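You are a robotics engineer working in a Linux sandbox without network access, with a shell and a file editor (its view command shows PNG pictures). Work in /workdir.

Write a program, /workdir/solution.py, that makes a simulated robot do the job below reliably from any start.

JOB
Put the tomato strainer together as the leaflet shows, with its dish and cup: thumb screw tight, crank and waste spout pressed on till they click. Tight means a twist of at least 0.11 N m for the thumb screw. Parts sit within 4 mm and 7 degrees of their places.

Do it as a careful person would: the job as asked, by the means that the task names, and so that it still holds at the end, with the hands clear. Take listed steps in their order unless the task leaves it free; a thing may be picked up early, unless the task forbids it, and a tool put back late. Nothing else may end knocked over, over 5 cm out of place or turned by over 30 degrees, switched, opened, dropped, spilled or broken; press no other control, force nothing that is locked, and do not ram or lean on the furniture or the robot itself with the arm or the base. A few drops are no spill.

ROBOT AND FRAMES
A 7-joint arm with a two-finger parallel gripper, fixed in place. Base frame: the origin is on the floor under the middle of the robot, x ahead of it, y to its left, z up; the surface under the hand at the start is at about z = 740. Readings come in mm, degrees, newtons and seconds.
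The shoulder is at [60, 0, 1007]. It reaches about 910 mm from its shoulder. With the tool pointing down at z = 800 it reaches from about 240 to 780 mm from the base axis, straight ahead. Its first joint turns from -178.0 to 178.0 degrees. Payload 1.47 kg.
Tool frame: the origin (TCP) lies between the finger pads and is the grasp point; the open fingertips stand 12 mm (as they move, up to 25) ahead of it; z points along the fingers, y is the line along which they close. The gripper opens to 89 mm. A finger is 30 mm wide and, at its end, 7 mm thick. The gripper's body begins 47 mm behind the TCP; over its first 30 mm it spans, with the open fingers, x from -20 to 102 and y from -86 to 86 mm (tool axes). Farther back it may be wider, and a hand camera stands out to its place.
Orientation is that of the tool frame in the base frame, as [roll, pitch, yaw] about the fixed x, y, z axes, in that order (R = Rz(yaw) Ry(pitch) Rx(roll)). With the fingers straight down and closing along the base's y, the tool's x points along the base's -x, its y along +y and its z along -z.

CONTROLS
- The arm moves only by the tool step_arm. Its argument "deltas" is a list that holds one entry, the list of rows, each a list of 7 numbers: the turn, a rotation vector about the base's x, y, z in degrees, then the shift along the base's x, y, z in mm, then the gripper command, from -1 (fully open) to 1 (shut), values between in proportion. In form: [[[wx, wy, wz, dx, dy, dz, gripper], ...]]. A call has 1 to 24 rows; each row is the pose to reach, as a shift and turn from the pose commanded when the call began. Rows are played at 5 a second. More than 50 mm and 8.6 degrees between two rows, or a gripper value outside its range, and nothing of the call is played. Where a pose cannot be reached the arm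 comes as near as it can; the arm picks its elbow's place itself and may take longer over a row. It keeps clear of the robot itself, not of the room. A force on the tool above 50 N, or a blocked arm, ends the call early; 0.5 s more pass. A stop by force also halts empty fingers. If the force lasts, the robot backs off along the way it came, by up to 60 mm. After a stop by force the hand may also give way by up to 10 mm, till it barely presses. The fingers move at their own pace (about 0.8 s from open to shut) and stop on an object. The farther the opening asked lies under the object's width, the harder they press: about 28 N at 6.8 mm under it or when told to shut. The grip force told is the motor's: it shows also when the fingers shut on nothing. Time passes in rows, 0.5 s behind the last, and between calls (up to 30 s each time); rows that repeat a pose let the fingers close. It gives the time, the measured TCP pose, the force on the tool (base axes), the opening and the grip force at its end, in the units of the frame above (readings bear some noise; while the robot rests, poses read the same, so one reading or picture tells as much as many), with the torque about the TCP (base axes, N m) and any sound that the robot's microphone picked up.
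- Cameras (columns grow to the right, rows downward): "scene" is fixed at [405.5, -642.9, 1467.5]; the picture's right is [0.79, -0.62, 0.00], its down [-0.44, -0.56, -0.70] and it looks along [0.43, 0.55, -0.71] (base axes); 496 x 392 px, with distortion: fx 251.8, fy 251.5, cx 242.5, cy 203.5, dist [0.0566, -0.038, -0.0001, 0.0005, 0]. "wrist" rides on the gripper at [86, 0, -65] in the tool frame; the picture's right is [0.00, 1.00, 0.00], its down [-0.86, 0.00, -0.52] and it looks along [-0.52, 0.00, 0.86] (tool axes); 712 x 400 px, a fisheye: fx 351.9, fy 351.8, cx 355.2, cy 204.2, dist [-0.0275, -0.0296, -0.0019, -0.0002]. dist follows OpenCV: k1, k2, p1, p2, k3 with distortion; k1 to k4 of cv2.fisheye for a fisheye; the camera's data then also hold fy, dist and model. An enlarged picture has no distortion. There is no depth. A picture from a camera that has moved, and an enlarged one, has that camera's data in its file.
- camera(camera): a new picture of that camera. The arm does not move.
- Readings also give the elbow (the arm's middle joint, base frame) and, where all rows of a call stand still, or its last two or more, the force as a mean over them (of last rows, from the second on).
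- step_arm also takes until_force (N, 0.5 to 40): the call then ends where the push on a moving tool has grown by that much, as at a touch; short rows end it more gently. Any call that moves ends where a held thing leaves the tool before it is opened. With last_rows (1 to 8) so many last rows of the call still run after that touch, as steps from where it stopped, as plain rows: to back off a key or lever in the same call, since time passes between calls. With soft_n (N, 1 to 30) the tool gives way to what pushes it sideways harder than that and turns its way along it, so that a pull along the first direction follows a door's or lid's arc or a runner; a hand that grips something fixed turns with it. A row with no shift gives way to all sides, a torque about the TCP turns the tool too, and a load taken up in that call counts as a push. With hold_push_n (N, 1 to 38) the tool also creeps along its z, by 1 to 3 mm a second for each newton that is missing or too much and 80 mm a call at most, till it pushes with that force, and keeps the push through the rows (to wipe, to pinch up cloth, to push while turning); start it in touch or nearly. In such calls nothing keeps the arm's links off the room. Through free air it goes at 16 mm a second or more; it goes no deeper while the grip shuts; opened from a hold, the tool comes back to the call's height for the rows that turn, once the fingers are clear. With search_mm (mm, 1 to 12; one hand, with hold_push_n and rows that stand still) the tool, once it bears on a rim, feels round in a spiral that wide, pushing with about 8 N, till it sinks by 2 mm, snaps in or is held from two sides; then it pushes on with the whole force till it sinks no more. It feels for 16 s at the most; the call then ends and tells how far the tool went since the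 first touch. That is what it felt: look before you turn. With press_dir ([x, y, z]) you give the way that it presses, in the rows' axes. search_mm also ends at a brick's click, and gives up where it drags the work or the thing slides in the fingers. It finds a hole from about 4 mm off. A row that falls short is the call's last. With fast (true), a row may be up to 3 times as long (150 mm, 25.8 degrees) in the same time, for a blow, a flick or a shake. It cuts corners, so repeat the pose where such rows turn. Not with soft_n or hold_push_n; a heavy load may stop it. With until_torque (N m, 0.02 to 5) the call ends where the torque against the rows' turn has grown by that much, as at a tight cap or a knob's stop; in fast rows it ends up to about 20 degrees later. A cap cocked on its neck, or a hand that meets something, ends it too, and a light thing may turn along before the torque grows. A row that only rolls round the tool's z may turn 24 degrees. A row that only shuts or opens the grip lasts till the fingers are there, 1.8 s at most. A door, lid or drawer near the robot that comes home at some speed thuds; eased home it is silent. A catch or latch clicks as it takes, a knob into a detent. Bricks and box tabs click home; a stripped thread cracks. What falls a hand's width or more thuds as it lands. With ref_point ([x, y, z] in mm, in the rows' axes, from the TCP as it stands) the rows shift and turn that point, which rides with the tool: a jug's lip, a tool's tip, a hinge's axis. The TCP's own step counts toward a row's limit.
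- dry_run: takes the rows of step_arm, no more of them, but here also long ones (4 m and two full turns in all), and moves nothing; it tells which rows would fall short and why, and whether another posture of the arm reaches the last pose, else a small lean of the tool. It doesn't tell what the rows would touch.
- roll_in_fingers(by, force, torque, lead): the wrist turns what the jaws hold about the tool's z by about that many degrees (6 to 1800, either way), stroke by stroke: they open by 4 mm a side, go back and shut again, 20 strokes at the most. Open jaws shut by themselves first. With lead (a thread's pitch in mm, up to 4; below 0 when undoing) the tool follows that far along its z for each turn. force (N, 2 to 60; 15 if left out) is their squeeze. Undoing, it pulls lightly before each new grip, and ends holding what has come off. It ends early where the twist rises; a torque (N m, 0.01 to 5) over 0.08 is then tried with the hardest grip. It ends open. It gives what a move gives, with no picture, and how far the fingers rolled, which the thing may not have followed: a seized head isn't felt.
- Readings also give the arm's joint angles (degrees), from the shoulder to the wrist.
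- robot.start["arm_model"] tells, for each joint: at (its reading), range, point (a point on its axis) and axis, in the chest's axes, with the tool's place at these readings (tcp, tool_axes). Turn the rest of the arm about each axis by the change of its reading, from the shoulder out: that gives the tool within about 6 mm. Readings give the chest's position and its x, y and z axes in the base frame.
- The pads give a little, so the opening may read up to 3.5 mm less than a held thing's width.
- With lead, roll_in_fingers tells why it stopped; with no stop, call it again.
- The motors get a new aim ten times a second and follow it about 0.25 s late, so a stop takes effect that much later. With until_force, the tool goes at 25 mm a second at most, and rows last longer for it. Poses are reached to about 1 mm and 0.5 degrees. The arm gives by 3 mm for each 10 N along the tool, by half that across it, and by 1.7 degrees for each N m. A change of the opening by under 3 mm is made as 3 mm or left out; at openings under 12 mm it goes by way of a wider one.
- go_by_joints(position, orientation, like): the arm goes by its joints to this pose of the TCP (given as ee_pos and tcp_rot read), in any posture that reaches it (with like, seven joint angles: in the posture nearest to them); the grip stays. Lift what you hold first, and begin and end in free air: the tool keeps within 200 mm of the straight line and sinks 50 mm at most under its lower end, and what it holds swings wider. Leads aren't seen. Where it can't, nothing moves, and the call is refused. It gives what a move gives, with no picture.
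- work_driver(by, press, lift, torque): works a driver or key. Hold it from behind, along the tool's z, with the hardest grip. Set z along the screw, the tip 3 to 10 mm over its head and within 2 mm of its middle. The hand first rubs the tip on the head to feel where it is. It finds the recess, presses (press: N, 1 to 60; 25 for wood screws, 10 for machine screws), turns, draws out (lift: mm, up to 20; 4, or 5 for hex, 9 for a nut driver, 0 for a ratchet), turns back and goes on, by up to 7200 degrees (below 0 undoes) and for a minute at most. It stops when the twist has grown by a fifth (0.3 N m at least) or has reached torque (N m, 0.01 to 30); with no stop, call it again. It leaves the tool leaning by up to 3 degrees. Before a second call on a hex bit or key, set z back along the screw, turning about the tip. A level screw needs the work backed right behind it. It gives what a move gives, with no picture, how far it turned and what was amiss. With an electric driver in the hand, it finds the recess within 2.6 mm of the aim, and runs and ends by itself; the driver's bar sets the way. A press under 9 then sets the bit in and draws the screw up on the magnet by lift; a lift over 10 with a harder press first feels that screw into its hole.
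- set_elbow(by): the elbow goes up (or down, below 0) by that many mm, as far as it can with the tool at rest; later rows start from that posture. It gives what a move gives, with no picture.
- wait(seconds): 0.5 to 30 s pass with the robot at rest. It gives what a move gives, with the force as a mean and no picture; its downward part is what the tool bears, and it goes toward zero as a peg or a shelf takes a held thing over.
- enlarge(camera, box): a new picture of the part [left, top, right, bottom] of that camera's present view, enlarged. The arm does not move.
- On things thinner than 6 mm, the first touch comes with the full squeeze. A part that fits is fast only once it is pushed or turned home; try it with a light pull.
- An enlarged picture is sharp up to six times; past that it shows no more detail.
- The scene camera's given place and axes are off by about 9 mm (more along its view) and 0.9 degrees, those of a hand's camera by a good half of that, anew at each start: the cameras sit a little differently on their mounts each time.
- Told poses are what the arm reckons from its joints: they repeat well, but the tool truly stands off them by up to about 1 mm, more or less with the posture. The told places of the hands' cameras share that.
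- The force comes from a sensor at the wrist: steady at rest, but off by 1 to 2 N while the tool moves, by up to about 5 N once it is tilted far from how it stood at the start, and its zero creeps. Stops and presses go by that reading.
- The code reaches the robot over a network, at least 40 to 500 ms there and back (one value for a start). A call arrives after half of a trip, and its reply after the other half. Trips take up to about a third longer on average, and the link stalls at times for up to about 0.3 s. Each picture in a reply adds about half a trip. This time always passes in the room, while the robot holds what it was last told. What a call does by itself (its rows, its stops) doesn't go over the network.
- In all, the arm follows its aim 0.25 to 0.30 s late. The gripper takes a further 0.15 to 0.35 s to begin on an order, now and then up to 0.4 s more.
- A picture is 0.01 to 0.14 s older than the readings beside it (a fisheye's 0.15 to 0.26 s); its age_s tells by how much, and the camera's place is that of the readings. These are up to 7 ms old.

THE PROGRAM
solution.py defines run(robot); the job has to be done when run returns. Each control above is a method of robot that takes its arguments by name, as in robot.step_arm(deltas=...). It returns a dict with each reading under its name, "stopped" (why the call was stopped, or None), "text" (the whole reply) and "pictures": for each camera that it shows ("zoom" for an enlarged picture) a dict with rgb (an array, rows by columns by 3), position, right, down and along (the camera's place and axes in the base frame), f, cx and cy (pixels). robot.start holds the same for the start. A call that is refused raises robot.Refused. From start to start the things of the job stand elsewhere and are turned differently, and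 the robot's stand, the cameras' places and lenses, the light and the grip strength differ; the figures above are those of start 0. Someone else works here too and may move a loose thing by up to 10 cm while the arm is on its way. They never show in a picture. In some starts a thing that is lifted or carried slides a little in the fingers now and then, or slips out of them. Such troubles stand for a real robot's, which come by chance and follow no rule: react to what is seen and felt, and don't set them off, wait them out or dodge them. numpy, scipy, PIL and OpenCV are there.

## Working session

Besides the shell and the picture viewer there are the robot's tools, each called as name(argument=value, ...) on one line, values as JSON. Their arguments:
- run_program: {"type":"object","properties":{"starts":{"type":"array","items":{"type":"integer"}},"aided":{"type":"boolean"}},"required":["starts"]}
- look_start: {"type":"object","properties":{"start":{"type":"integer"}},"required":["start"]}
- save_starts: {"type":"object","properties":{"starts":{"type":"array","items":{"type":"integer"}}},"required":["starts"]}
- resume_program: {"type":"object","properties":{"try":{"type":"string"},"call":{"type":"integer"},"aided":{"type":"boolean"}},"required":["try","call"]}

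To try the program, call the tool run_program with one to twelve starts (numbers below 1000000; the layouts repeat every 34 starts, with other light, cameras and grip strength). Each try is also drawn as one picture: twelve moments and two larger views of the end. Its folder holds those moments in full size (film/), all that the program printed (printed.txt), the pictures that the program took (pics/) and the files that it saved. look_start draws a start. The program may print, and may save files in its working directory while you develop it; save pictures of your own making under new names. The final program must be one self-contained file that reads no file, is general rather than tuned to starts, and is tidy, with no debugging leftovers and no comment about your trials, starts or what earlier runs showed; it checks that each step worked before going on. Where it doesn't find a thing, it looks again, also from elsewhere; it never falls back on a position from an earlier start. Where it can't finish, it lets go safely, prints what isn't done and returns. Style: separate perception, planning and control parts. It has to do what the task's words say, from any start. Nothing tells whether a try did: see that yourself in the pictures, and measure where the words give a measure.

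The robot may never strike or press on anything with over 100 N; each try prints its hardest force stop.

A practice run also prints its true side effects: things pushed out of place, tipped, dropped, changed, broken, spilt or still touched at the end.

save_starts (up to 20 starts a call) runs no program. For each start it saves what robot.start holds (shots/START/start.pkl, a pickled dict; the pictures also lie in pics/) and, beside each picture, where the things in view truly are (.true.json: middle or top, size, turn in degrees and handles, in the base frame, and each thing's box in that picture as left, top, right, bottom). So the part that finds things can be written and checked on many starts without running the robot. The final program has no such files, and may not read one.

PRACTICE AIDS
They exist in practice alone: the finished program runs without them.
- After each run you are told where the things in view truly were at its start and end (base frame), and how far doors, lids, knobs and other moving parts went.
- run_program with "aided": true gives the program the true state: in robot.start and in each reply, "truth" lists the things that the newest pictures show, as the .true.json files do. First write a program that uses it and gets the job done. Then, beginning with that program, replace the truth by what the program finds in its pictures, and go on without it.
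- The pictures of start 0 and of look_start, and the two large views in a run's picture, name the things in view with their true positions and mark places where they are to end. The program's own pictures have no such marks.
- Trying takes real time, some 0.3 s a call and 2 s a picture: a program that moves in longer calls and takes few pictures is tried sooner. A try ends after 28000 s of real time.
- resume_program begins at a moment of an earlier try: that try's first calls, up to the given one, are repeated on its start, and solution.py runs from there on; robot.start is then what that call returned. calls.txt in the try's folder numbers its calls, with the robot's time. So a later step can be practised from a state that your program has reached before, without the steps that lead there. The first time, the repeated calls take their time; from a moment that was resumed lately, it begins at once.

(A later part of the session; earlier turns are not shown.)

```bash
cd /workdir && cat build.sh && wc -l src/* && ls tmp runs | head -100
```

```text
#!/bin/bash
# usage: build.sh [extra files appended]
cd /workdir; cat src/*.py "$@" > solution.py; python3 -m py_compile solution.py
  108 src/00_head.py
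  209 src/10_shapes.py
   83 src/15_parts.py
  119 src/17_arm.py
   88 src/18_steps.py
  174 src/20_view.py
  209 src/25_find.py
   31 src/30_paths.py
  111 src/32_room.py
  133 src/35_plan.py
   80 src/40_arm.py
   50 src/45_eyes.py
  180 src/50_hand.py
  271 src/60_job.py
 1846 total
runs:
002_start0
003_start0
004_start0
005_start0
006_start0
007_start0
008_start0
009_start0
009_start1
009_start2
009_start3
009_start4
009_start5
009_start6
009_start7
009_start8
009_start9
010_start0
011_start0
011_start2
011_start3
011_start7
012_start0
013_start0
014_start0
015_start0
016_start0
017_start1
017_start4
018_start1
018_start4
019_start4

tmp:
a.py
c1.py
c2.py
cal0.pkl
cal0.py
cal1.pkl
dev.py
f1.py
kin.py
lay0.pkl
lib0.py
lib1.py
m.png
mont.py
p1.py
rect.py
s.png
s0.png
s1.png
s3.png
shapefit.py
v1.py
w.png
x1.py
x2.py
x3.py
x4.py
x5.py
x6.py
x7.py
x8.py
xlib.py
```

```bash
cd /workdir && cat src/00_head* src/10_shapes* src/15_parts*
```

```text
"""Puts the tomato strainer together as its leaflet shows.

Order of work: dish, cup, auger, screen, thumb screw, bushing, crank, spout,
hopper, plunger.  Lengths are in mm, angles in degrees, poses are 4x4 matrices
in the robot's base frame.

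Parts of this file: geometry, models, perception, planning, control, the job.
"""
from contextlib import contextmanager
from functools import lru_cache
from itertools import product
from operator import itemgetter

import cv2
import numpy as np
from scipy.ndimage import gaussian_filter1d
from scipy.spatial.transform import Rotation


# =============================================================================
# Geometry
# =============================================================================

X, Y, Z = np.eye(3)


def unit(v):
    v = np.asarray(v, float)
    return v / np.maximum(np.linalg.norm(v, axis=-1, keepdims=True), 1e-12)


def norm(v):
    return float(np.linalg.norm(v))


def rot(vector):
    """Rotation matrix of a rotation vector in degrees."""
    return Rotation.from_rotvec(np.array(vector, float), degrees=True).as_matrix()


def rotvec(matrix):
    return Rotation.from_matrix(matrix).as_rotvec(degrees=True)


def pose(position=(0, 0, 0), axes=None):
    T = np.eye(4)
    T[:3, 3] = position
    if axes is not None:
        T[:3, :3] = axes
    return T


def inverse(T):
    return pose(-T[:3, :3].T @ T[:3, 3], T[:3, :3].T)


def apply(T, points):
    return np.asarray(points, float) @ T[:3, :3].T + T[:3, 3]


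def shifted(T, shift):
    return pose(T[:3, 3] + shift, T[:3, :3])


def turned(T, vector, about):
    """T turned by a rotation vector about the given point."""
    R = rot(vector)
    return pose(np.asarray(about) - R @ about, R) @ T


def axes_from(z, x):
    """Axes with the given z, and with x as near as can be to the given one."""
    z = unit(z)
    y = unit(np.cross(z, x))
    return np.column_stack([np.cross(y, z), y, z])


def bearing(degrees):
    """Level unit vector with that heading."""
    return rot(Z * degrees)[:, 0]


def heading(v):
    return float(np.degrees(np.arctan2(v[1], v[0])))


def angle_between(a, b):
    return float(np.degrees(np.arccos(np.clip(unit(a) @ unit(b), -1, 1))))


def shortest_turn(a, b):
    """Rotation vector that takes direction a to direction b."""
    return unit(np.cross(a, b)) * angle_between(a, b)


def turn_between(A, B):
    """The angle between two poses' axes."""
    return float(np.degrees(np.arccos(np.clip((np.trace(A[:3, :3].T @ B[:3, :3]) - 1) / 2, -1, 1))))


def is_near(A, B, distance, angle):
    return norm((A - B)[:3, 3]) <= distance and turn_between(A, B) <= angle


def wrapped(degrees):
    return (degrees + 180) % 360 - 180


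# =============================================================================
# Models: solids, the parts, the stand
# =============================================================================

class Lathe:
    """Solid of revolution about its z; profile is a closed list of (r, z)."""

    def __init__(self, colour, profile, place=None, smooth=()):
        self.colour = colour
        self.profile = np.array(profile, float)
        self.place = pose() if place is None else place
        self.faces = [(a, b) for a, b in zip(self.profile, np.roll(self.profile, -1, 0))
                      if a[0] > 0 or b[0] > 0]
        self.creases = [p for i, p in enumerate(self.profile) if p[0] > 0 and i not in smooth]

    @staticmethod
    def ring(r, z, count):
        a = np.arange(count) * 2 * np.pi / count
        return np.column_stack([r * np.cos(a), r * np.sin(a), np.full(count, z)])

    def edges(self, eye, spacing):
        """Points and tangents of the creases, and of the outline seen from the eye."""
        points, tangents = [], []
        for r, z in self.creases:
            ring = self.ring(r, z, max(10, int(2 * np.pi * r / spacing)))
            points.append(ring)
            tangents.append(np.cross(Z, ring))
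        for (r0, z0), (r1, z1) in self.faces:
            if z1 - z0 < 1:
                continue
            cosine = (r0 + (r1 - r0) / (z1 - z0) * (eye[2] - z0)) / max(np.hypot(*eye[:2]), 1e-6)
            if abs(cosine) >= 1:
                continue
            for side in (-1, 1):
                out = bearing(heading(eye) + side * np.degrees(np.arccos(cosine)))
                line = sample_line(r0 * out + z0 * Z, r1 * out + z1 * Z, spacing / 2)
                points.append(line[0])
                tangents.append(line[1])
        return np.vstack(points), np.vstack(tangents)

    def hides(self, points, rays):
        hidden = np.zeros(len(points), bool)
        p, d = points[:, :2], rays[:, :2]
        with np.errstate(divide='ignore', invalid='ignore'):
            for (r0, z0), (r1, z1) in self.faces:
                if z0 == z1:
                    s = (z0 - points[:, 2]) / rays[:, 2]
                    r = np.linalg.norm(p + d * s[:, None], axis=1)
                    hidden |= (s > 0) & (r > min(r0, r1)) & (r < max(r0, r1))
                    continue
                slope = (r1 - r0) / (z1 - z0)
                r, dr = r0 + slope * (points[:, 2] - z0), slope * rays[:, 2]
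                a, b, c = (d * d).sum(1) - dr * dr, (p * d).sum(1) - r * dr, (p * p).sum(1) - r * r
                root = np.sqrt(b * b - a * c)
                for s in ((-b - root) / a, (-b + root) / a):
                    z = points[:, 2] + s * rays[:, 2]
                    hidden |= (s > 0) & (z > min(z0, z1)) & (z < max(z0, z1))
        return hidden

    def lumps(self):
        """Point sets whose convex hulls make up the solid's outer form."""
        return [np.vstack([self.ring(*a, 20), self.ring(*b, 20)]) for a, b in self.faces if b[1] > a[1]]

    def distance(self, points):
        """Distance of points from the surface, below zero inside."""
        flat = np.column_stack([np.hypot(points[:, 0], points[:, 1]), points[:, 2]])
        nearest = np.full(len(points), np.inf)
        inside = np.zeros(len(points), bool)
        for a, b in self.faces:
            t = np.clip((flat - a) @ (b - a) / ((b - a) @ (b - a)), 0, 1)
            nearest = np.minimum(nearest, np.linalg.norm(flat - a - t[:, None] * (b - a), axis=1))
            if a[1] != b[1]:
                t = (flat[:, 1] - a[1]) / (b[1] - a[1])
                inside ^= (t >= 0) & (t < 1) & (flat[:, 0] < a[0] + t * (b[0] - a[0]))
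        return np.where(inside, -nearest, nearest)


class Block:
    """Box between two corners, with its upright edges rounded; with a wall, an open tray."""

    def __init__(self, colour, low, high, place=None, corner=0.0, wall=0.0):
        self.colour, self.corner, self.wall = colour, corner, wall
        low, high = np.array(low, float), np.array(high, float)
        self.half = (high - low) / 2
        self.place = (pose() if place is None else place) @ pose((low + high) / 2)

    def loop(self, z, inset=0.0):
        radius = max(self.corner - inset, 0.0)
        arc = (0, 30, 60, 90) if radius else (0,)
        reach = self.half * (1, 1, 0) - (radius + inset) * (X + Y)
        return np.array([reach * np.sign(bearing(q + 45)) + radius * bearing(q + a) + z * Z
                         for q in (0, 90, 180, 270) for a in arc])

    def edges(self, eye, spacing):
        loops = [self.loop(self.half[2]), self.loop(self.half[2] if self.wall else -self.half[2], self.wall)]
        lines = [] if self.corner else list(zip(*loops))
        for loop in loops:
            lines += zip(loop, np.roll(loop, -1, 0))
        points, tangents = zip(*(sample_line(a, b, spacing) for a, b in lines))
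        return np.vstack(points), np.vstack(tangents)

    def hides(self, points, rays):
        half = self.half - 0.3 * self.corner * (X + Y)
        with np.errstate(divide='ignore', invalid='ignore'):
            a, b = (-half - points) / rays, (half - points) / rays
            enter, leave = np.minimum(a, b).max(1), np.maximum(a, b).min(1)
            hidden = leave > np.maximum(enter, 0)
            if self.wall:
                hidden &= (points + rays * np.maximum(enter, 0)[:, None])[:, 2] < half[2] - 1
        return hidden

    def lumps(self):
        return [np.vstack([self.loop(self.half[2]), self.loop(-self.half[2], self.wall)])]

    def distance(self, points):
        q = np.abs(points[:, :2]) - self.half[:2] + self.corner
        side = np.linalg.norm(np.maximum(q, 0), axis=1) + np.minimum(q.max(1), 0) - self.corner
        q = np.column_stack([side, np.abs(points[:, 2]) - self.half[2]])
        outer = np.linalg.norm(np.maximum(q, 0), axis=1) + np.minimum(q.max(1), 0)
        if not self.wall:
            return outer
        return np.maximum(outer, np.minimum(-side - self.wall, points[:, 2] + self.half[2] - self.wall))


class Coil:
    """Round bead wound about z; stations lists (z, outer radius) for each half turn."""

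    def __init__(self, colour, stations, bead):
        self.colour, self.bead, self.place = colour, bead, pose()
        stations = np.array(stations, float)
        steps = np.arange(len(stations))
        t = np.arange(0, steps[-1] + 1e-6, 1 / 18)
        r = np.interp(t, steps, stations[:, 1]) - bead
        self.path = np.column_stack([r * np.cos(np.pi * t), -r * np.sin(np.pi * t),
                                     np.interp(t, steps, stations[:, 0])])

    def edges(self, eye, spacing):
        tangents = np.gradient(self.path, axis=0)
        out = self.bead * unit(np.cross(tangents, eye - self.path))
        return np.vstack([self.path + out, self.path - out]), np.vstack([tangents, tangents])

    def hides(self, points, rays):
        along = rays @ self.path.T - (points * rays).sum(1)[:, None]
        square = (points ** 2).sum(1)[:, None] + (self.path ** 2).sum(1) - 2 * points @ self.path.T
        return ((along > 0) & (square - along ** 2 < (0.9 * self.bead) ** 2)).any(1)

    def lumps(self):
        ball = self.bead * np.vstack([np.eye(3), -np.eye(3)])
        return [(self.path[i:i + 7:3, None] + ball).reshape(-1, 3) for i in range(0, len(self.path) - 1, 6)]

    def distance(self, points):
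        return np.linalg.norm(points[:, None] - self.path[::3], axis=2).min(1) - self.bead


def sample_line(a, b, spacing):
    count = max(1, int(norm(b - a) / spacing))
    t = (np.arange(count)[:, None] + 0.5) / count
    return a + t * (b - a), np.tile(b - a, (count, 1))


class Shape:
    """A thing made of solids."""

    def __init__(self, *solids):
        self.solids = solids
        self.lumps = [(s.colour, apply(s.place, lump)) for s in solids for lump in s.lumps()]
        self.points = np.vstack([lump for _, lump in self.lumps])
        self.lump_centres = np.array([lump.mean(0) for _, lump in self.lumps])
        self.round = not any(isinstance(s, Block) for s in solids)
        self.centre = (self.points.min(0) + self.points.max(0)) / 2
        self.radius = float(np.linalg.norm(self.points - self.centre, axis=1).max())

    def edges(self, T, eye, spacing):
        """Points and tangents, in the base frame, of the edges that the eye sees."""
        points, tangents = [], []
        for solid in self.solids:
            place = T @ solid.place
            p, t = solid.edges(apply(inverse(place), eye), spacing)
            points.append(apply(place, p))
            tangents.append(unit(t) @ place[:3, :3].T)
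        points, tangents = np.vstack(points), np.vstack(tangents)
        seen = ~self.hides(T, points, eye)
        return points[seen], tangents[seen]

    def hides(self, T, points, eye):
        """Which of the points the thing, at T, hides from the eye."""
        rays = unit(eye - points)
        hidden = np.zeros(len(points), bool)
        for solid in self.solids:
            place = T @ solid.place
            hidden |= solid.hides(apply(inverse(place), points + 0.8 * rays), rays @ place[:3, :3])
        return hidden

    def skin(self, spacing):
        """Points all over the outer form, about that far apart."""
        points = []
        for _, lump in self.lumps:
            a, b = np.split(lump, 2)
            loops = [a + t * (b - a) for t in np.linspace(0, 1, int(norm(b[0] - a[0]) / spacing) + 2)]
            for loop in loops + [(loop + loop.mean(0)) / 2 for loop in (a, b)]:
                for p, q in zip(loop, np.roll(loop, -1, 0)):
                    points.append(np.linspace(p, q, int(norm(q - p) / spacing) + 1, endpoint=False))
        points = np.vstack(points)
        return points[np.unique(np.round(points / (0.5 * spacing)), axis=0, return_index=True)[1]]

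    def distance(self, T, points):
        return np.min([s.distance(apply(inverse(T @ s.place), points)) for s in self.solids], axis=0)


def rod(colour, *outline, **more):
    """Solid lathe from its outer (r, z) points, by rising z."""
    return Lathe(colour, [*outline, (0, outline[-1][1]), (0, outline[0][1])], **more)


# The stand's frame lies on the table under the throat; its x points to the spout.
AXIS_HEIGHT = 104.8
BARREL = pose((0, 0, AXIS_HEIGHT), axes_from(X, -Z))
BOARD_TOP, THROAT_TOP, BOSS_TOP = 12.0, 154.8, 144.8
REAR_X, BOSS_X, MOUTH_X = -40.0, 63.0, 75.0

STAND = Shape(
    Block('wood', (-59.8, -69.9, 0), (257.8, 69.9, BOARD_TOP), corner=2),
    Lathe('pale', [(26.9, -37.5), (26.9, 46), (31.4, 50), (31.4, MOUTH_X), (27.1, MOUTH_X), (25.4, 72.5), (25.4, 50),
                   (21.9, 50), (19.9, 47.6), (19.9, -30), (10.3, -30), (10.3, -38), (11.8, REAR_X), (22.8, REAR_X)], BARREL),
    Lathe('pale', [(24, 114), (24, THROAT_TOP), (20.4, THROAT_TOP), (18.4, 152.5), (18.4, 114)], smooth=(0, 4)),
    Lathe('pale', [(8, 132), (8, BOSS_TOP), (4.6, BOSS_TOP), (3.1, 143.1), (3.1, 132)], pose((BOSS_X, 0, 0)), smooth=(0, 4)),
    rod('pale', (40, BOARD_TOP), (40, 18.8)),
    Block('pale', (-18, -13, 15), (18, 13, 82), corner=3),
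    *(rod('pale', (4.4, BOARD_TOP), (4.4, 13.5), place=pose((x, y, 0)), smooth=(0,))
      for x in (-48, 246) for y in (-58, 58)))

SHAPES = {
    'stand': STAND,
    'leaflet': Shape(*(Block('pale', (x, -1, 0), (x + 105, 1, 282), pose((0, 96.5 * side, 0), rot(X * 20 * side)))
                       for x in (-210, -105, 0, 105) for side in (-1, 1))),
    'rest': Shape(*(Block('wood', (x, -32, 0), (x + 111, 32, 10)) for x in np.arange(5) * 111 - 277.5)),
    'dish': Shape(Block('pale', (-44.9, -53.9, 0), (44.9, 53.9, 42), corner=10.5, wall=3.8)),
    'cup': Shape(Lathe('yellow', [(25, 0), (28, 52), (24.9, 52), (22, 3), (0, 3), (0, 0)])),
    'auger': Shape(rod('pale', (3, 0), (4.9, 2), (4.9, 42)),
                   rod('pale', (19, 42), (19, 45.6), (11, 45.6), (11, 147), (4.1, 226.8), smooth=(2, 3)),
                   Coil('pale', [(50.9, 19), (62.8, 19), (74.7, 19), (86.6, 19), (98.5, 19), (110.5, 19),
                                  (121.9, 18.1), (130, 16.4), (138, 16.4), (146, 16.4), (154.1, 15.5),
                                  (162.1, 14.6), (170.2, 13.6), (178.2, 12.7), (186.3, 11.7), (194.3, 10.8),
                                  (202.3, 9.8), (210.3, 8.9), (218.4, 8)], 2.95)),
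    'screen': Shape(Lathe('pale', [(22.9, 0), (24.9, 2), (24.9, 9), (22.8, 9), (22.8, 17), (24.9, 17), (24.9, 29),
                                   (21.6, 29), (13, 96), (13, 108), (11.4, 110), (9, 110), (17.6, 0)])),
    'screw': Shape(rod('pale', (1.2, 0), (2.2, 1.5), (2.2, 19.7)),
                   rod('black', (4.9, 19.7), (4.9, 24), (12, 24), (12, 36.5), (10.5, 38))),
    'bushing': Shape(Lathe('blue', [(8.3, 0), (9.8, 1.8), (9.8, 9), (16, 9), (16, 21), (5.4, 21), (5.4, 2), (7, 0)])),
    'crank': Shape(Lathe('pale', [(11, 0), (11, 25), (0, 25), (0, 18), (5.4, 18), (5.4, 1.8), (7.3, 0)], smooth=(3, 4)),
                   Block('pale', (9, -6.2, 18.5), (73.5, 6.2, 24.5)),
                   rod('orange', (7.8, 25), (11, 32), (11, 66), (6.9, 72), place=pose((68, 0, 0)), smooth=(1, 2))),
    'spout': Shape(Lathe('orange', [(18, 0), (18, 50), (14.3, 50), (9, 12), (13.4, 12), (13.4, 2.2), (15.1, 0)])),
    'hopper': Shape(Lathe('pale', [(18, 0), (18, 15), (24, 15), (24, 26.6), (58.4, 68.7), (58.4, 88), (53.7, 88),
                                    (53.7, 69), (20.3, 29), (14.6, 26), (14.6, 0)], smooth=(7, 8, 9))),
    'plunger': Shape(rod('orange', (13.5, 0), (13.5, 29), (19.5, 29), (19.5, 34.2), (11, 40.2), (11, 111.5),
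                         (15.9, 119), (15.9, 123.5), (10.8, 128.5), smooth=(1, 4, 5))),
    'block': Shape(Block('wood', (-56, -30, 0), (56, 30, 24)),
                   Lathe('wood', [(3.6, 23), (3.6, 24), (3.5, 24), (3.5, 23)], pose((-37, 0, 0)), smooth=(0, 1, 3)),
                   Lathe('wood', [(14.4, 23), (14.4, 24), (14.3, 24), (14.3, 23)], pose((31, 0, 0)), smooth=(0, 1, 3))),
}


# The colour by which each thing is first picked out, and the middle of that patch.
MARKS = {'stand': ('wood', (115, 0, 12)), 'leaflet': ('pale', (0, 0, 90)), 'rest': ('wood', (0, 0, 10)),
         'block': ('wood', (0, 0, 15)), 'dish': ('pale', (0, 0, 21)), 'cup': ('yellow', (0, 0, 26)),
         'auger': ('pale', (0, 0, 115)), 'screen': ('pale', (0, 0, 45)), 'screw': ('black', (0, 0, 30)),
         'bushing': ('blue', (0, 0, 12)), 'crank': ('orange', (68, 0, 48)), 'spout': ('orange', (0, 0, 25)),
         'hopper': ('pale', (0, 0, 65)), 'plunger': ('orange', (0, 0, 62))}

TABLE, CRADLE = 740.0, 786.0


def resting(name, tilt, level=TABLE):
    """A thing on a level surface, its z tilted from upright about its x."""
    R = rot(X * tilt)
    return pose(Z * (level - (SHAPES[name].points @ R[2]).min()), R)


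# How things may lie on a level surface (tilts from upright); the first way is the handiest.
TILTS = {'dish': (0, 180), 'cup': (0, 86.7, 180), 'auger': (90, 95.8), 'screen': (98.6, 90, 0),
         'screw': (90, 180, 67.4), 'bushing': (90, 180, 0), 'crank': (90, -90), 'spout': (90, 0, 180),
         'hopper': (0, 59.5, 180), 'plunger': (0, 92.3, 180)}
CRADLED = ('auger', 'screen', 'bushing', 'spout')


def attitudes(name):
    """All ways that a thing may lie, the one in which it is laid out first."""
    cradled = [pose(Z * CRADLE, rot(X * 90))] if name in CRADLED else []
    return cradled + [resting(name, tilt) for tilt in TILTS.get(name, (0,))]
```

```bash
cd /workdir && cat src/17_arm* src/18_steps* src/20_view*
```

```text
# =============================================================================
# Models: the arm and its hand
# =============================================================================

SHOULDER = np.array([60.0, 0.0, 1007.0])
UPPER_ARM = np.array([52.5, 0.0, 293.0])
FOREARM = np.array([-77.5, 0.0, 342.5])
WRIST_TO_TCP = np.array([-76.0, 0.0, 247.0])
JOINT_RANGE = np.array([[-175, 175], [-116, 118], [-175, 175], [-3, 181], [-175, 175], [-95, 178], [-175, 175]])
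FULL_OPENING = 88.8


def about(axis, radians):
    """A stack of rotations about one axis."""
    return Rotation.from_rotvec(np.multiply.outer(np.atleast_1d(radians), axis)).as_matrix()


def elbow_and_wrist(joints):
    q = np.radians(np.atleast_2d(joints)).T
    upper = about(Z, q[0]) @ about(Y, q[1]) @ about(Z, q[2])
    elbow = SHOULDER + upper @ UPPER_ARM
    return elbow, elbow + upper @ about(Y, q[3]) @ FOREARM


def tool_pose(joints):
    hand = np.linalg.multi_dot([rot(axis * angle) for axis, angle in zip((Z, Y, Z, Y, Z, Y), joints)])
    return pose(elbow_and_wrist(joints)[1][0] + hand @ WRIST_TO_TCP, hand @ rot(Z * (joints[6] + 180)))


def postures(tool, margin=4.0):
    """All joint angles that reach a tool pose, one for each step of the last joint."""
    q7 = np.radians(np.arange(-172.0, 173.0, 4.0))
    hand = tool[:3, :3] @ about(Z, -q7 - np.pi)
    span = tool[:3, 3] - hand @ WRIST_TO_TCP - SHOULDER
    a, b = norm(UPPER_ARM), norm(FOREARM)
    cosine = ((span ** 2).sum(1) - a * a - b * b) / (2 * a * b)
    q4 = np.arccos(np.clip(cosine, -1, 1)) + np.arctan2(*UPPER_ARM[::2]) - np.arctan2(*FOREARM[::2])
    in_forearm = about(Y, -q4) @ UPPER_ARM + FOREARM
    in_hand = np.einsum('nji,nj->ni', hand, span)
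    ratio = in_forearm[:, 2] / np.hypot(in_hand[:, 0], in_hand[:, 2])
    solvable = (np.abs(cosine) < 0.985) & (np.abs(ratio) < 1)
    found = []
    for side in (1, -1):
        q6 = side * np.arccos(np.clip(ratio, -1, 1)) - np.arctan2(in_hand[:, 0], in_hand[:, 2])
        between = np.einsum('nij,nj->ni', about(Y, q6), in_hand)
        q5 = np.arctan2(in_forearm[:, 1], in_forearm[:, 0]) - np.arctan2(between[:, 1], between[:, 0])
        upper = hand @ about(Y, -q6) @ about(Z, -q5) @ about(Y, -q4)
        for lean in (1, -1):
            q1 = np.arctan2(lean * upper[:, 1, 2], lean * upper[:, 0, 2])
            q2 = lean * np.arccos(np.clip(upper[:, 2, 2], -1, 1))
            q3 = np.arctan2(lean * upper[:, 2, 1], -lean * upper[:, 2, 0])
            found.append(np.column_stack([q1, q2, q3, q4, q5, q6, q7])[solvable])
    q = np.degrees(np.vstack(found))
    q[:, [0, 2, 4]] = wrapped(q[:, [0, 2, 4]])
    q[:, 5] = wrapped(q[:, 5] - 40) + 40
    return q[np.all((q > JOINT_RANGE[:, 0] + margin) & (q < JOINT_RANGE[:, 1] - margin), axis=1)]


def awkwardness(joints):
    """Small for a posture with the elbow up and the joints away from their ends."""
    joints = np.atleast_2d(joints)
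    elbow, wrist = elbow_and_wrist(joints)
    side = unit(np.cross(Z, wrist - SHOULDER))
    up = unit(np.cross(wrist - SHOULDER, side))
    swivel = np.degrees(np.arctan2(((elbow - SHOULDER) * side).sum(1), ((elbow - SHOULDER) * up).sum(1)))
    room = np.minimum(joints - JOINT_RANGE[:, 0], JOINT_RANGE[:, 1] - joints)
    return (np.abs(swivel) + np.maximum(25 - room, 0).sum(1) + np.maximum(60 - joints[:, 3], 0)
            + 0.3 * np.abs(joints[:, 2]) + 0.05 * np.abs(joints[:, 4]))


def best_posture(tool):
    """The handiest joint angles for a tool pose, or None where it is out of reach."""
    found = postures(tool)
    if len(found) == 0:
        return None
    cost = awkwardness(found)
    return found[cost.argmin()] if cost.min() < 90 else None


def nearest_posture(tool, joints):
    found = postures(tool, margin=0)
    return found[np.linalg.norm(found - joints, axis=1).argmin()] if len(found) else None


def fingertip(opening):
    """How far the fingertips stand ahead of the TCP."""
    return float(np.sqrt(53.0 ** 2 - (opening / 2 - 10.5) ** 2)) - 28.5


def hand_shape(opening):
    tip, gap = fingertip(opening), opening / 2
    solids = [Block('pale', (-27, -54, -80), (27, 54, -47), corner=15)]
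    for side in (pose(), pose(axes=rot(Z * 180))):
        solids += [Block('black', (-15.6, gap - 0.2, tip - 41), (15.6, gap + 6.3, tip), side),
                   Block('black', (-8, gap + 6, tip - 41), (8, gap + 13, tip - 9), side),
                   Block('black', (-14, gap, tip - 56), (14, gap + 20, tip - 38), side),
                   Block('black', (-14, gap, tip - 85), (14, gap + 46, tip - 53), side)]
    return Shape(*solids)


BACK_OF_HAND = Shape(Block('pale', (-38, -54, -165), (38, 54, -80), corner=25),
                     Block('pale', (-58, -15, -125), (-35, 15, -82)),
                     Block('black', (36, -12, -135), (100, 12, -95)),
                     Block('black', (75, -20, -106), (116, 20, -62)),
                     rod('pale', (45, -290), (45, -165))).skin(16)


@lru_cache(None)
def hand_skin(opening):
    hand = hand_shape(opening)
    return np.vstack([hand.points, hand.skin(8), BACK_OF_HAND])


def tool_axes(facing, lean=0.0, towards=None):
    """Fingers down with the camera's side facing that heading, then swung up towards a heading."""
    towards = facing if towards is None else towards
    return rot(bearing(towards - 90) * lean) @ axes_from(-Z, bearing(facing))


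# =============================================================================
# Models: how the parts are held, and where they go
# =============================================================================

class Grip:
    """The tool's pose in a part's frame, with the fingers closed on a point of it.

    The fingers close along one direction and reach past the point along another (approach);
    pitch swings the hand about the first.  squeeze is the opening asked for when holding.
    """
    HALF_PAD = 15.0

    def __init__(self, point, closing, approach, width, reach, pitch, cost, squeeze=0.0):
        self.approach, self.width, self.squeeze = approach, width, squeeze
        self.opening = min(width + 20, FULL_OPENING)
        self.cost = cost + 0.25 * abs(pitch)
        z = rot(closing * pitch) @ approach
        x = np.cross(closing, z)
        aside = max(self.HALF_PAD - 0.7 * reach, 0) * min(abs(pitch) / 30, 1)
        depth = (reach - (self.HALF_PAD - aside) * abs(x @ approach)) / (z @ approach)
        self.tool = pose(point + z * (depth - fingertip(width)) - x * aside * np.sign(x @ approach), axes_from(z, x))


def grips(point, closing, approach, width, reach, pitches, costs=(0, 0), **more):
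    """Grips for some pitches, with the camera on the one side and on the other."""
    return [Grip(np.array(point, float), side * closing, approach, width, reach, side * pitch, cost, **more)
            for pitch in pitches for side, cost in zip((1, -1), costs)]


def across(station, width, reach, pitches, costs=(0, 0), **more):
    """Grips across a round part.  A pitch swings the hand to its +z; the first cost is for the camera there."""
    return grips((0, 0, station), Y, -X, width, reach, [-pitch for pitch in pitches], costs, **more)


def from_end(station, end, width, reach, pitches, cost=0, **more):
    """Grips across a round part from its +z or -z end."""
    return grips((0, 0, station), Y, -end * Z, width, reach, pitches, (cost, cost), **more)


GRIPS = {
    'dish': grips((0, 52, 32), Y, -Z, 3.8, 14, (0, 20, -20)) + grips((43, 0, 32), X, -Z, 3.8, 14, (0, 20, -20), (5, 5)),
    'cup': from_end(47, 1, 55, 18, (0, 20, 40, 55)) + across(30, 53, 14, (0, 30, -30), (40, 40)),
    'auger': across(170, 30, 12, (0, 20, 35), (0, 60)) + across(95, 37, 12, (0, 30, -30), (70, 70)),
    'screen': across(62, 38, 10, (0, 20, 35), (0, 60)) + across(80, 34, 10, (45, 60, -30), (50, 70)),
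    'screw': across(31, 24.5, 10, (45, 30, 15, 0, -20, -45)) + grips((0, 0, 19), Z, -X, 38, 10, (0, 30, -30, 45, -45)),
    'bushing': (across(27.5, 31, 4.5, (0,), (0, 60), squeeze=28.5)
                + across(15, 31, 9, (45, 30, 0, -30, -45, -60), (30, 30), squeeze=28.5)
                + from_end(15, -1, 31, 4.5, (0, 45), 40, squeeze=28.5)),
    'crank': [grip for side in (1, -1)
              for grip in grips((35, 0, 21.5), side * Z, side * -Y, 6, 8, (0, 25, -25, 40, -40), (0, 25))],
    'spout': across(27, 36, 8, (0,), (0, 30)) + across(30, 36, 12, (25, 45, 60, -25, -45, -60), (10, 30)),
    'hopper': grips((56, 0, 80), X, -Z, 5, 10, (0, 20, -20, 35, -35, 50, -50)) + from_end(8, -1, 36, 6, (0, 30, 50), 40),
    'plunger': from_end(120, 1, 31.5, 12, (0, 20, 35, 50)) + across(120, 31.5, 11, (30, 0, -30), (20, 20)),
}


class Seat:
    """A part's place in the stand's frame, and the way there.

    out: the direction from which it comes; legs: (distance from its place, mm a row), the first
    being where it is still free; push: the force (N) at which it is taken to have met something.
    """

    def __init__(self, home, out, legs, push, snaps=False):
        self.home, self.out, self.legs, self.push, self.snaps = home, out, legs, push, snaps
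        self.lead = legs[0][0]


def on_axis(x, direction):
    return pose((x, 0, AXIS_HEIGHT), axes_from(direction, -Z))


# In the leaflet's order.
SEATS = {
    'dish': Seat(pose((124, 0, 14)), Z, ((45, 0), (10, 4), (-3, 1.5)), 4),
    'cup': Seat(pose((212, 0, 14)), Z, ((50, 0), (12, 4), (-3, 1.5)), 4),
    'auger': Seat(on_axis(-72, X), X, ((160, 0), (90, 5), (70, 2), (8, 5), (-4, 1.2)), 12),
    'screen': Seat(on_axis(50, X), X, ((118, 0), (32, 5), (15, 1.2), (-5, 1.2)), 12),
    'screw': Seat(pose((BOSS_X, 0, BOSS_TOP - 10)), Z, ((45, 0), (15, 4), (-3, 0.8)), 3),
    'bushing': Seat(on_axis(-31, -X), -X, ((48, 0), (32, 1.5), (12, 3), (-3, 1)), 9),
    'crank': Seat(on_axis(-53, -X), -X, ((27, 0), (13, 1.5), (5, 2), (-4, 1)), 9, snaps=True),
    'spout': Seat(on_axis(148, X), X, ((22, 0), (-4, 1.2)), 12, snaps=True),
    'hopper': Seat(pose((0, 0, THROAT_TOP - 15)), Z, ((45, 0), (20, 4), (-3, 1.2)), 6),
    'plunger': Seat(pose((0, 0, THROAT_TOP - 16)), Z, ((115, 0), (34, 5), (20, 1.5), (7, 3), (-3, 1.2)), 5),
}
SCREW_TRAVEL, SCREW_PITCH, SCREW_TWIST = 6.0, 1.0, 0.2


# =============================================================================
# Perception: pictures, and fitting shapes to their edges
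# =============================================================================

class View:
    """A picture of the hand's camera.  mount: the camera in the tool frame; covers: what may hide things."""

    def __init__(self, picture, tool, mount, covers=()):
        self.rgb = np.ascontiguousarray(picture['rgb'])
        self.camera = tool @ mount
        self.focal = np.array([picture['f'], picture.get('fy', picture['f'])])
        self.middle = np.array([picture['cx'], picture['cy']])
        self.fisheye = np.array(picture['dist']) if picture.get('model') == 'fisheye' else None
        self.tool = tool
        self.covers = list(covers)
        self.size = np.array(self.rgb.shape[1::-1])
        lab = cv2.cvtColor(self.rgb.astype(np.float32) / 255, cv2.COLOR_RGB2Lab)
        self.lab = cv2.GaussianBlur(lab * np.float32((1, 1.6, 1.6)), (0, 0), 0.7)

    @property
    def eye(self):
        return self.camera[:3, 3]

    def bend(self, angle):
        return angle * (1 + sum(k * angle ** (2 * i + 2) for i, k in enumerate(self.fisheye)))

    def project(self, points):
        c = apply(inverse(self.camera), np.atleast_2d(points))
        if self.fisheye is None:
            scale = 1 / np.maximum(c[:, 2], 1e-3)
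        else:
            r = np.maximum(np.hypot(c[:, 0], c[:, 1]), 1e-9)
            angle = np.arctan2(r, c[:, 2])
            scale = np.where(angle < 1.3, self.bend(angle), angle) / r
        return self.middle + self.focal * c[:, :2] * scale[:, None]

    def rays(self, pixels):
        xy = (np.atleast_2d(pixels) - self.middle) / self.focal
        if self.fisheye is not None:
            angles = np.linspace(0, 1.3, 200)
            r = np.maximum(np.linalg.norm(xy, axis=1), 1e-9)
            xy = xy * (np.tan(np.interp(r, self.bend(angles), angles)) / r)[:, None]
        return unit(np.column_stack([xy, np.ones(len(xy))])) @ self.camera[:3, :3].T

    def at_height(self, pixels, z):
        """Where the rays of the pixels meet the level z."""
        rays = self.rays(pixels)
        return self.eye + rays * ((z - self.eye[2]) / np.minimum(rays[:, 2], -1e-3))[:, None]

    def holds(self, pixels, margin=0):
        return np.all((pixels >= margin) & (pixels <= self.size - 1 - margin), axis=1)

    def scale_at(self, point):
        """Pixels to the mm."""
        return self.focal[0] / norm(point - self.eye)


class Matches:
    """The picture's edges that lie nearest to a shape's, within reach (mm)."""
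    FAINT, CLEAR = 0.7, 3.0

    def __init__(self, view, shape, T, reach):
        self.view = view
        scale = view.scale_at(apply(T, shape.centre))
        points, tangents = shape.edges(T, view.eye, max(7 / scale, shape.radius / 50))
        pixels = view.project(points)
        along = view.project(points + 0.1 * tangents) - pixels
        keep = view.holds(pixels, 4) & (np.linalg.norm(along, axis=1) > 0.025 * scale)
        for cover, place in view.covers:
            if cover is not shape:
                keep[keep] = ~cover.hides(place, points[keep], view.eye)
        self.points = apply(inverse(T), points[keep])
        self.count = int(keep.sum())
        along = unit(along[keep])
        self.normals = along[:, ::-1] * (-1, 1)
        self.span = max(reach * scale, 2.0)
        self.targets, self.weights = pixels[keep], np.zeros(self.count)
        if self.count:
            self.search(along)

    def search(self, along):
        step = max(self.span / 20, 0.5)
        offsets = np.arange(-int(self.span / step) - 4, int(self.span / step) + 5) * step
        line = self.targets[:, None] + offsets[:, None] * self.normals[:, None]
        profile = np.mean([cv2.remap(self.view.lab, np.float32(line + k * along[:, None]), None, cv2.INTER_LINEAR,
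                                     borderMode=cv2.BORDER_REPLICATE) for k in (-3, -1, 1, 3)], axis=0)
        slope = gaussian_filter1d(profile, 1.3, axis=1, order=1, mode='nearest')
        strength = np.linalg.norm(slope, axis=2) / min(step, 1.0)
        before, here, after = strength[:, :-2], strength[:, 1:-1], strength[:, 2:]
        peaks = (here >= before) & (here > after) & (here > self.FAINT) & (np.abs(offsets[1:-1]) <= self.span)
        score = peaks * np.sqrt(here) * np.exp(-(offsets[1:-1] / self.span) ** 2)
        pick = np.arange(self.count), score.argmax(1)
        a, b, c = before[pick], here[pick], after[pick]
        found = offsets[1:-1][pick[1]] + step * np.clip(0.5 * (c - a) / np.maximum(2 * b - a - c, 1e-6), -1, 1)
        self.targets = self.targets + found[:, None] * self.normals
        self.weights = peaks[pick] * np.minimum(b / self.CLEAR, 1.0)

    def errors(self, T):
        return ((self.view.project(apply(T, self.points)) - self.targets) * self.normals).sum(1)

    def linearised(self, T):
        """Points, errors (pixels), the errors' gradients by the points, and robust weights."""
        points, errors = apply(T, self.points), self.errors(T)
        gradients = np.column_stack([(self.errors(shifted(T, 0.05 * axis)) - errors) / 0.05 for axis in (X, Y, Z)])
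        return points, errors, gradients, self.weights / (1 + (errors / max(self.span / 5, 0.7)) ** 2) ** 1.5


def motion_columns(points, gradients, frame):
    """How errors change as the points shift along (mm) and turn about (degrees) a frame's axes."""
    turning = np.cross(points - frame[:3, 3], gradients) * np.pi / 180
    return np.hstack([gradients @ frame[:3, :3], turning @ frame[:3, :3]])


def motion(six):
    return pose(six[:3], rot(six[3:]))


EDGE_NOISE = 2.5  # pixels; generous, since the errors of neighbouring points go together


def fit_pose(shape, guess, views, spread, frame=None, reaches=(4, 2, 1, 0.5)):
    """Refines a pose.  spread: how far the guess may be off along and about the frame's axes."""
    if frame is None:
        frame = pose(apply(guess, shape.centre))
    six, T = np.zeros(6), guess
    prior = np.diag(1 / np.square(spread))
    for reach in reaches:
        matches = [Matches(view, shape, T, reach) for view in views]
        for _ in range(4):
            H, g = prior.copy(), prior @ six
            for match in matches:
                points, errors, gradients, weights = match.linearised(T)
                J = motion_columns(points, gradients, frame @ pose(six[:3]))
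                H += J.T @ (J * weights[:, None]) / EDGE_NOISE ** 2
                g += J.T @ (weights * errors) / EDGE_NOISE ** 2
            six = six - np.linalg.solve(H, g)
            T = frame @ motion(six) @ inverse(frame) @ guess
    return T


def agreement(shape, T, views, within=0.45):
    """Share of the shape's visible edges that the pictures show at their place."""
    hits = count = 0
    for view in views:
        match = Matches(view, shape, T, 2 * within)
        hits += (match.weights * (np.abs(match.errors(T)) < max(match.span / 2, 1.2))).sum()
        count += match.count
    return hits / max(count, 30)


def fit_stand_and_mount(seen, mount, views):
    """Fits the stand's pose and the camera's seat on the hand to views, given where each view shows the stand."""
    spread = [50, 50, 0.6, 0.06, 0.06, 20] + [6, 6, 6, 1, 1, 1] + [0.35, 0.35, 0.35, 0.04, 0.04, 0.04] * len(views)
    prior, state = np.diag(1 / np.square(spread)), np.zeros(len(spread))
    T = stand = pose((*seen[0][:2, 3], TABLE), rot(Z * heading(seen[0][:3, 0])))
    for first in (True, False, False):
        matches = [Matches(view, STAND, place if first else T, 0.8) for view, place in zip(views, seen)]
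        for _ in range(3):
            H, g = prior.copy(), prior @ state
            for i, match in enumerate(matches):
                points, errors, gradients, weights = match.linearised(T)
                weights = match.weights if first else weights
                J = np.zeros((len(points), len(state)))
                J[:, :6] = motion_columns(points, gradients, T)
                J[:, 6:12] = J[:, 12 + 6 * i:18 + 6 * i] = -motion_columns(points, gradients, match.view.camera)
                H += J.T @ (J * weights[:, None]) / EDGE_NOISE ** 2
                g += J.T @ (weights * errors) / EDGE_NOISE ** 2
            state = state - np.linalg.solve(H, g)
            T, seat = stand @ motion(state[:6]), mount @ motion(state[6:12])
            for i, view in enumerate(views):
                view.camera = view.tool @ seat @ motion(state[12 + 6 * i:18 + 6 * i])
    return T, seat
```

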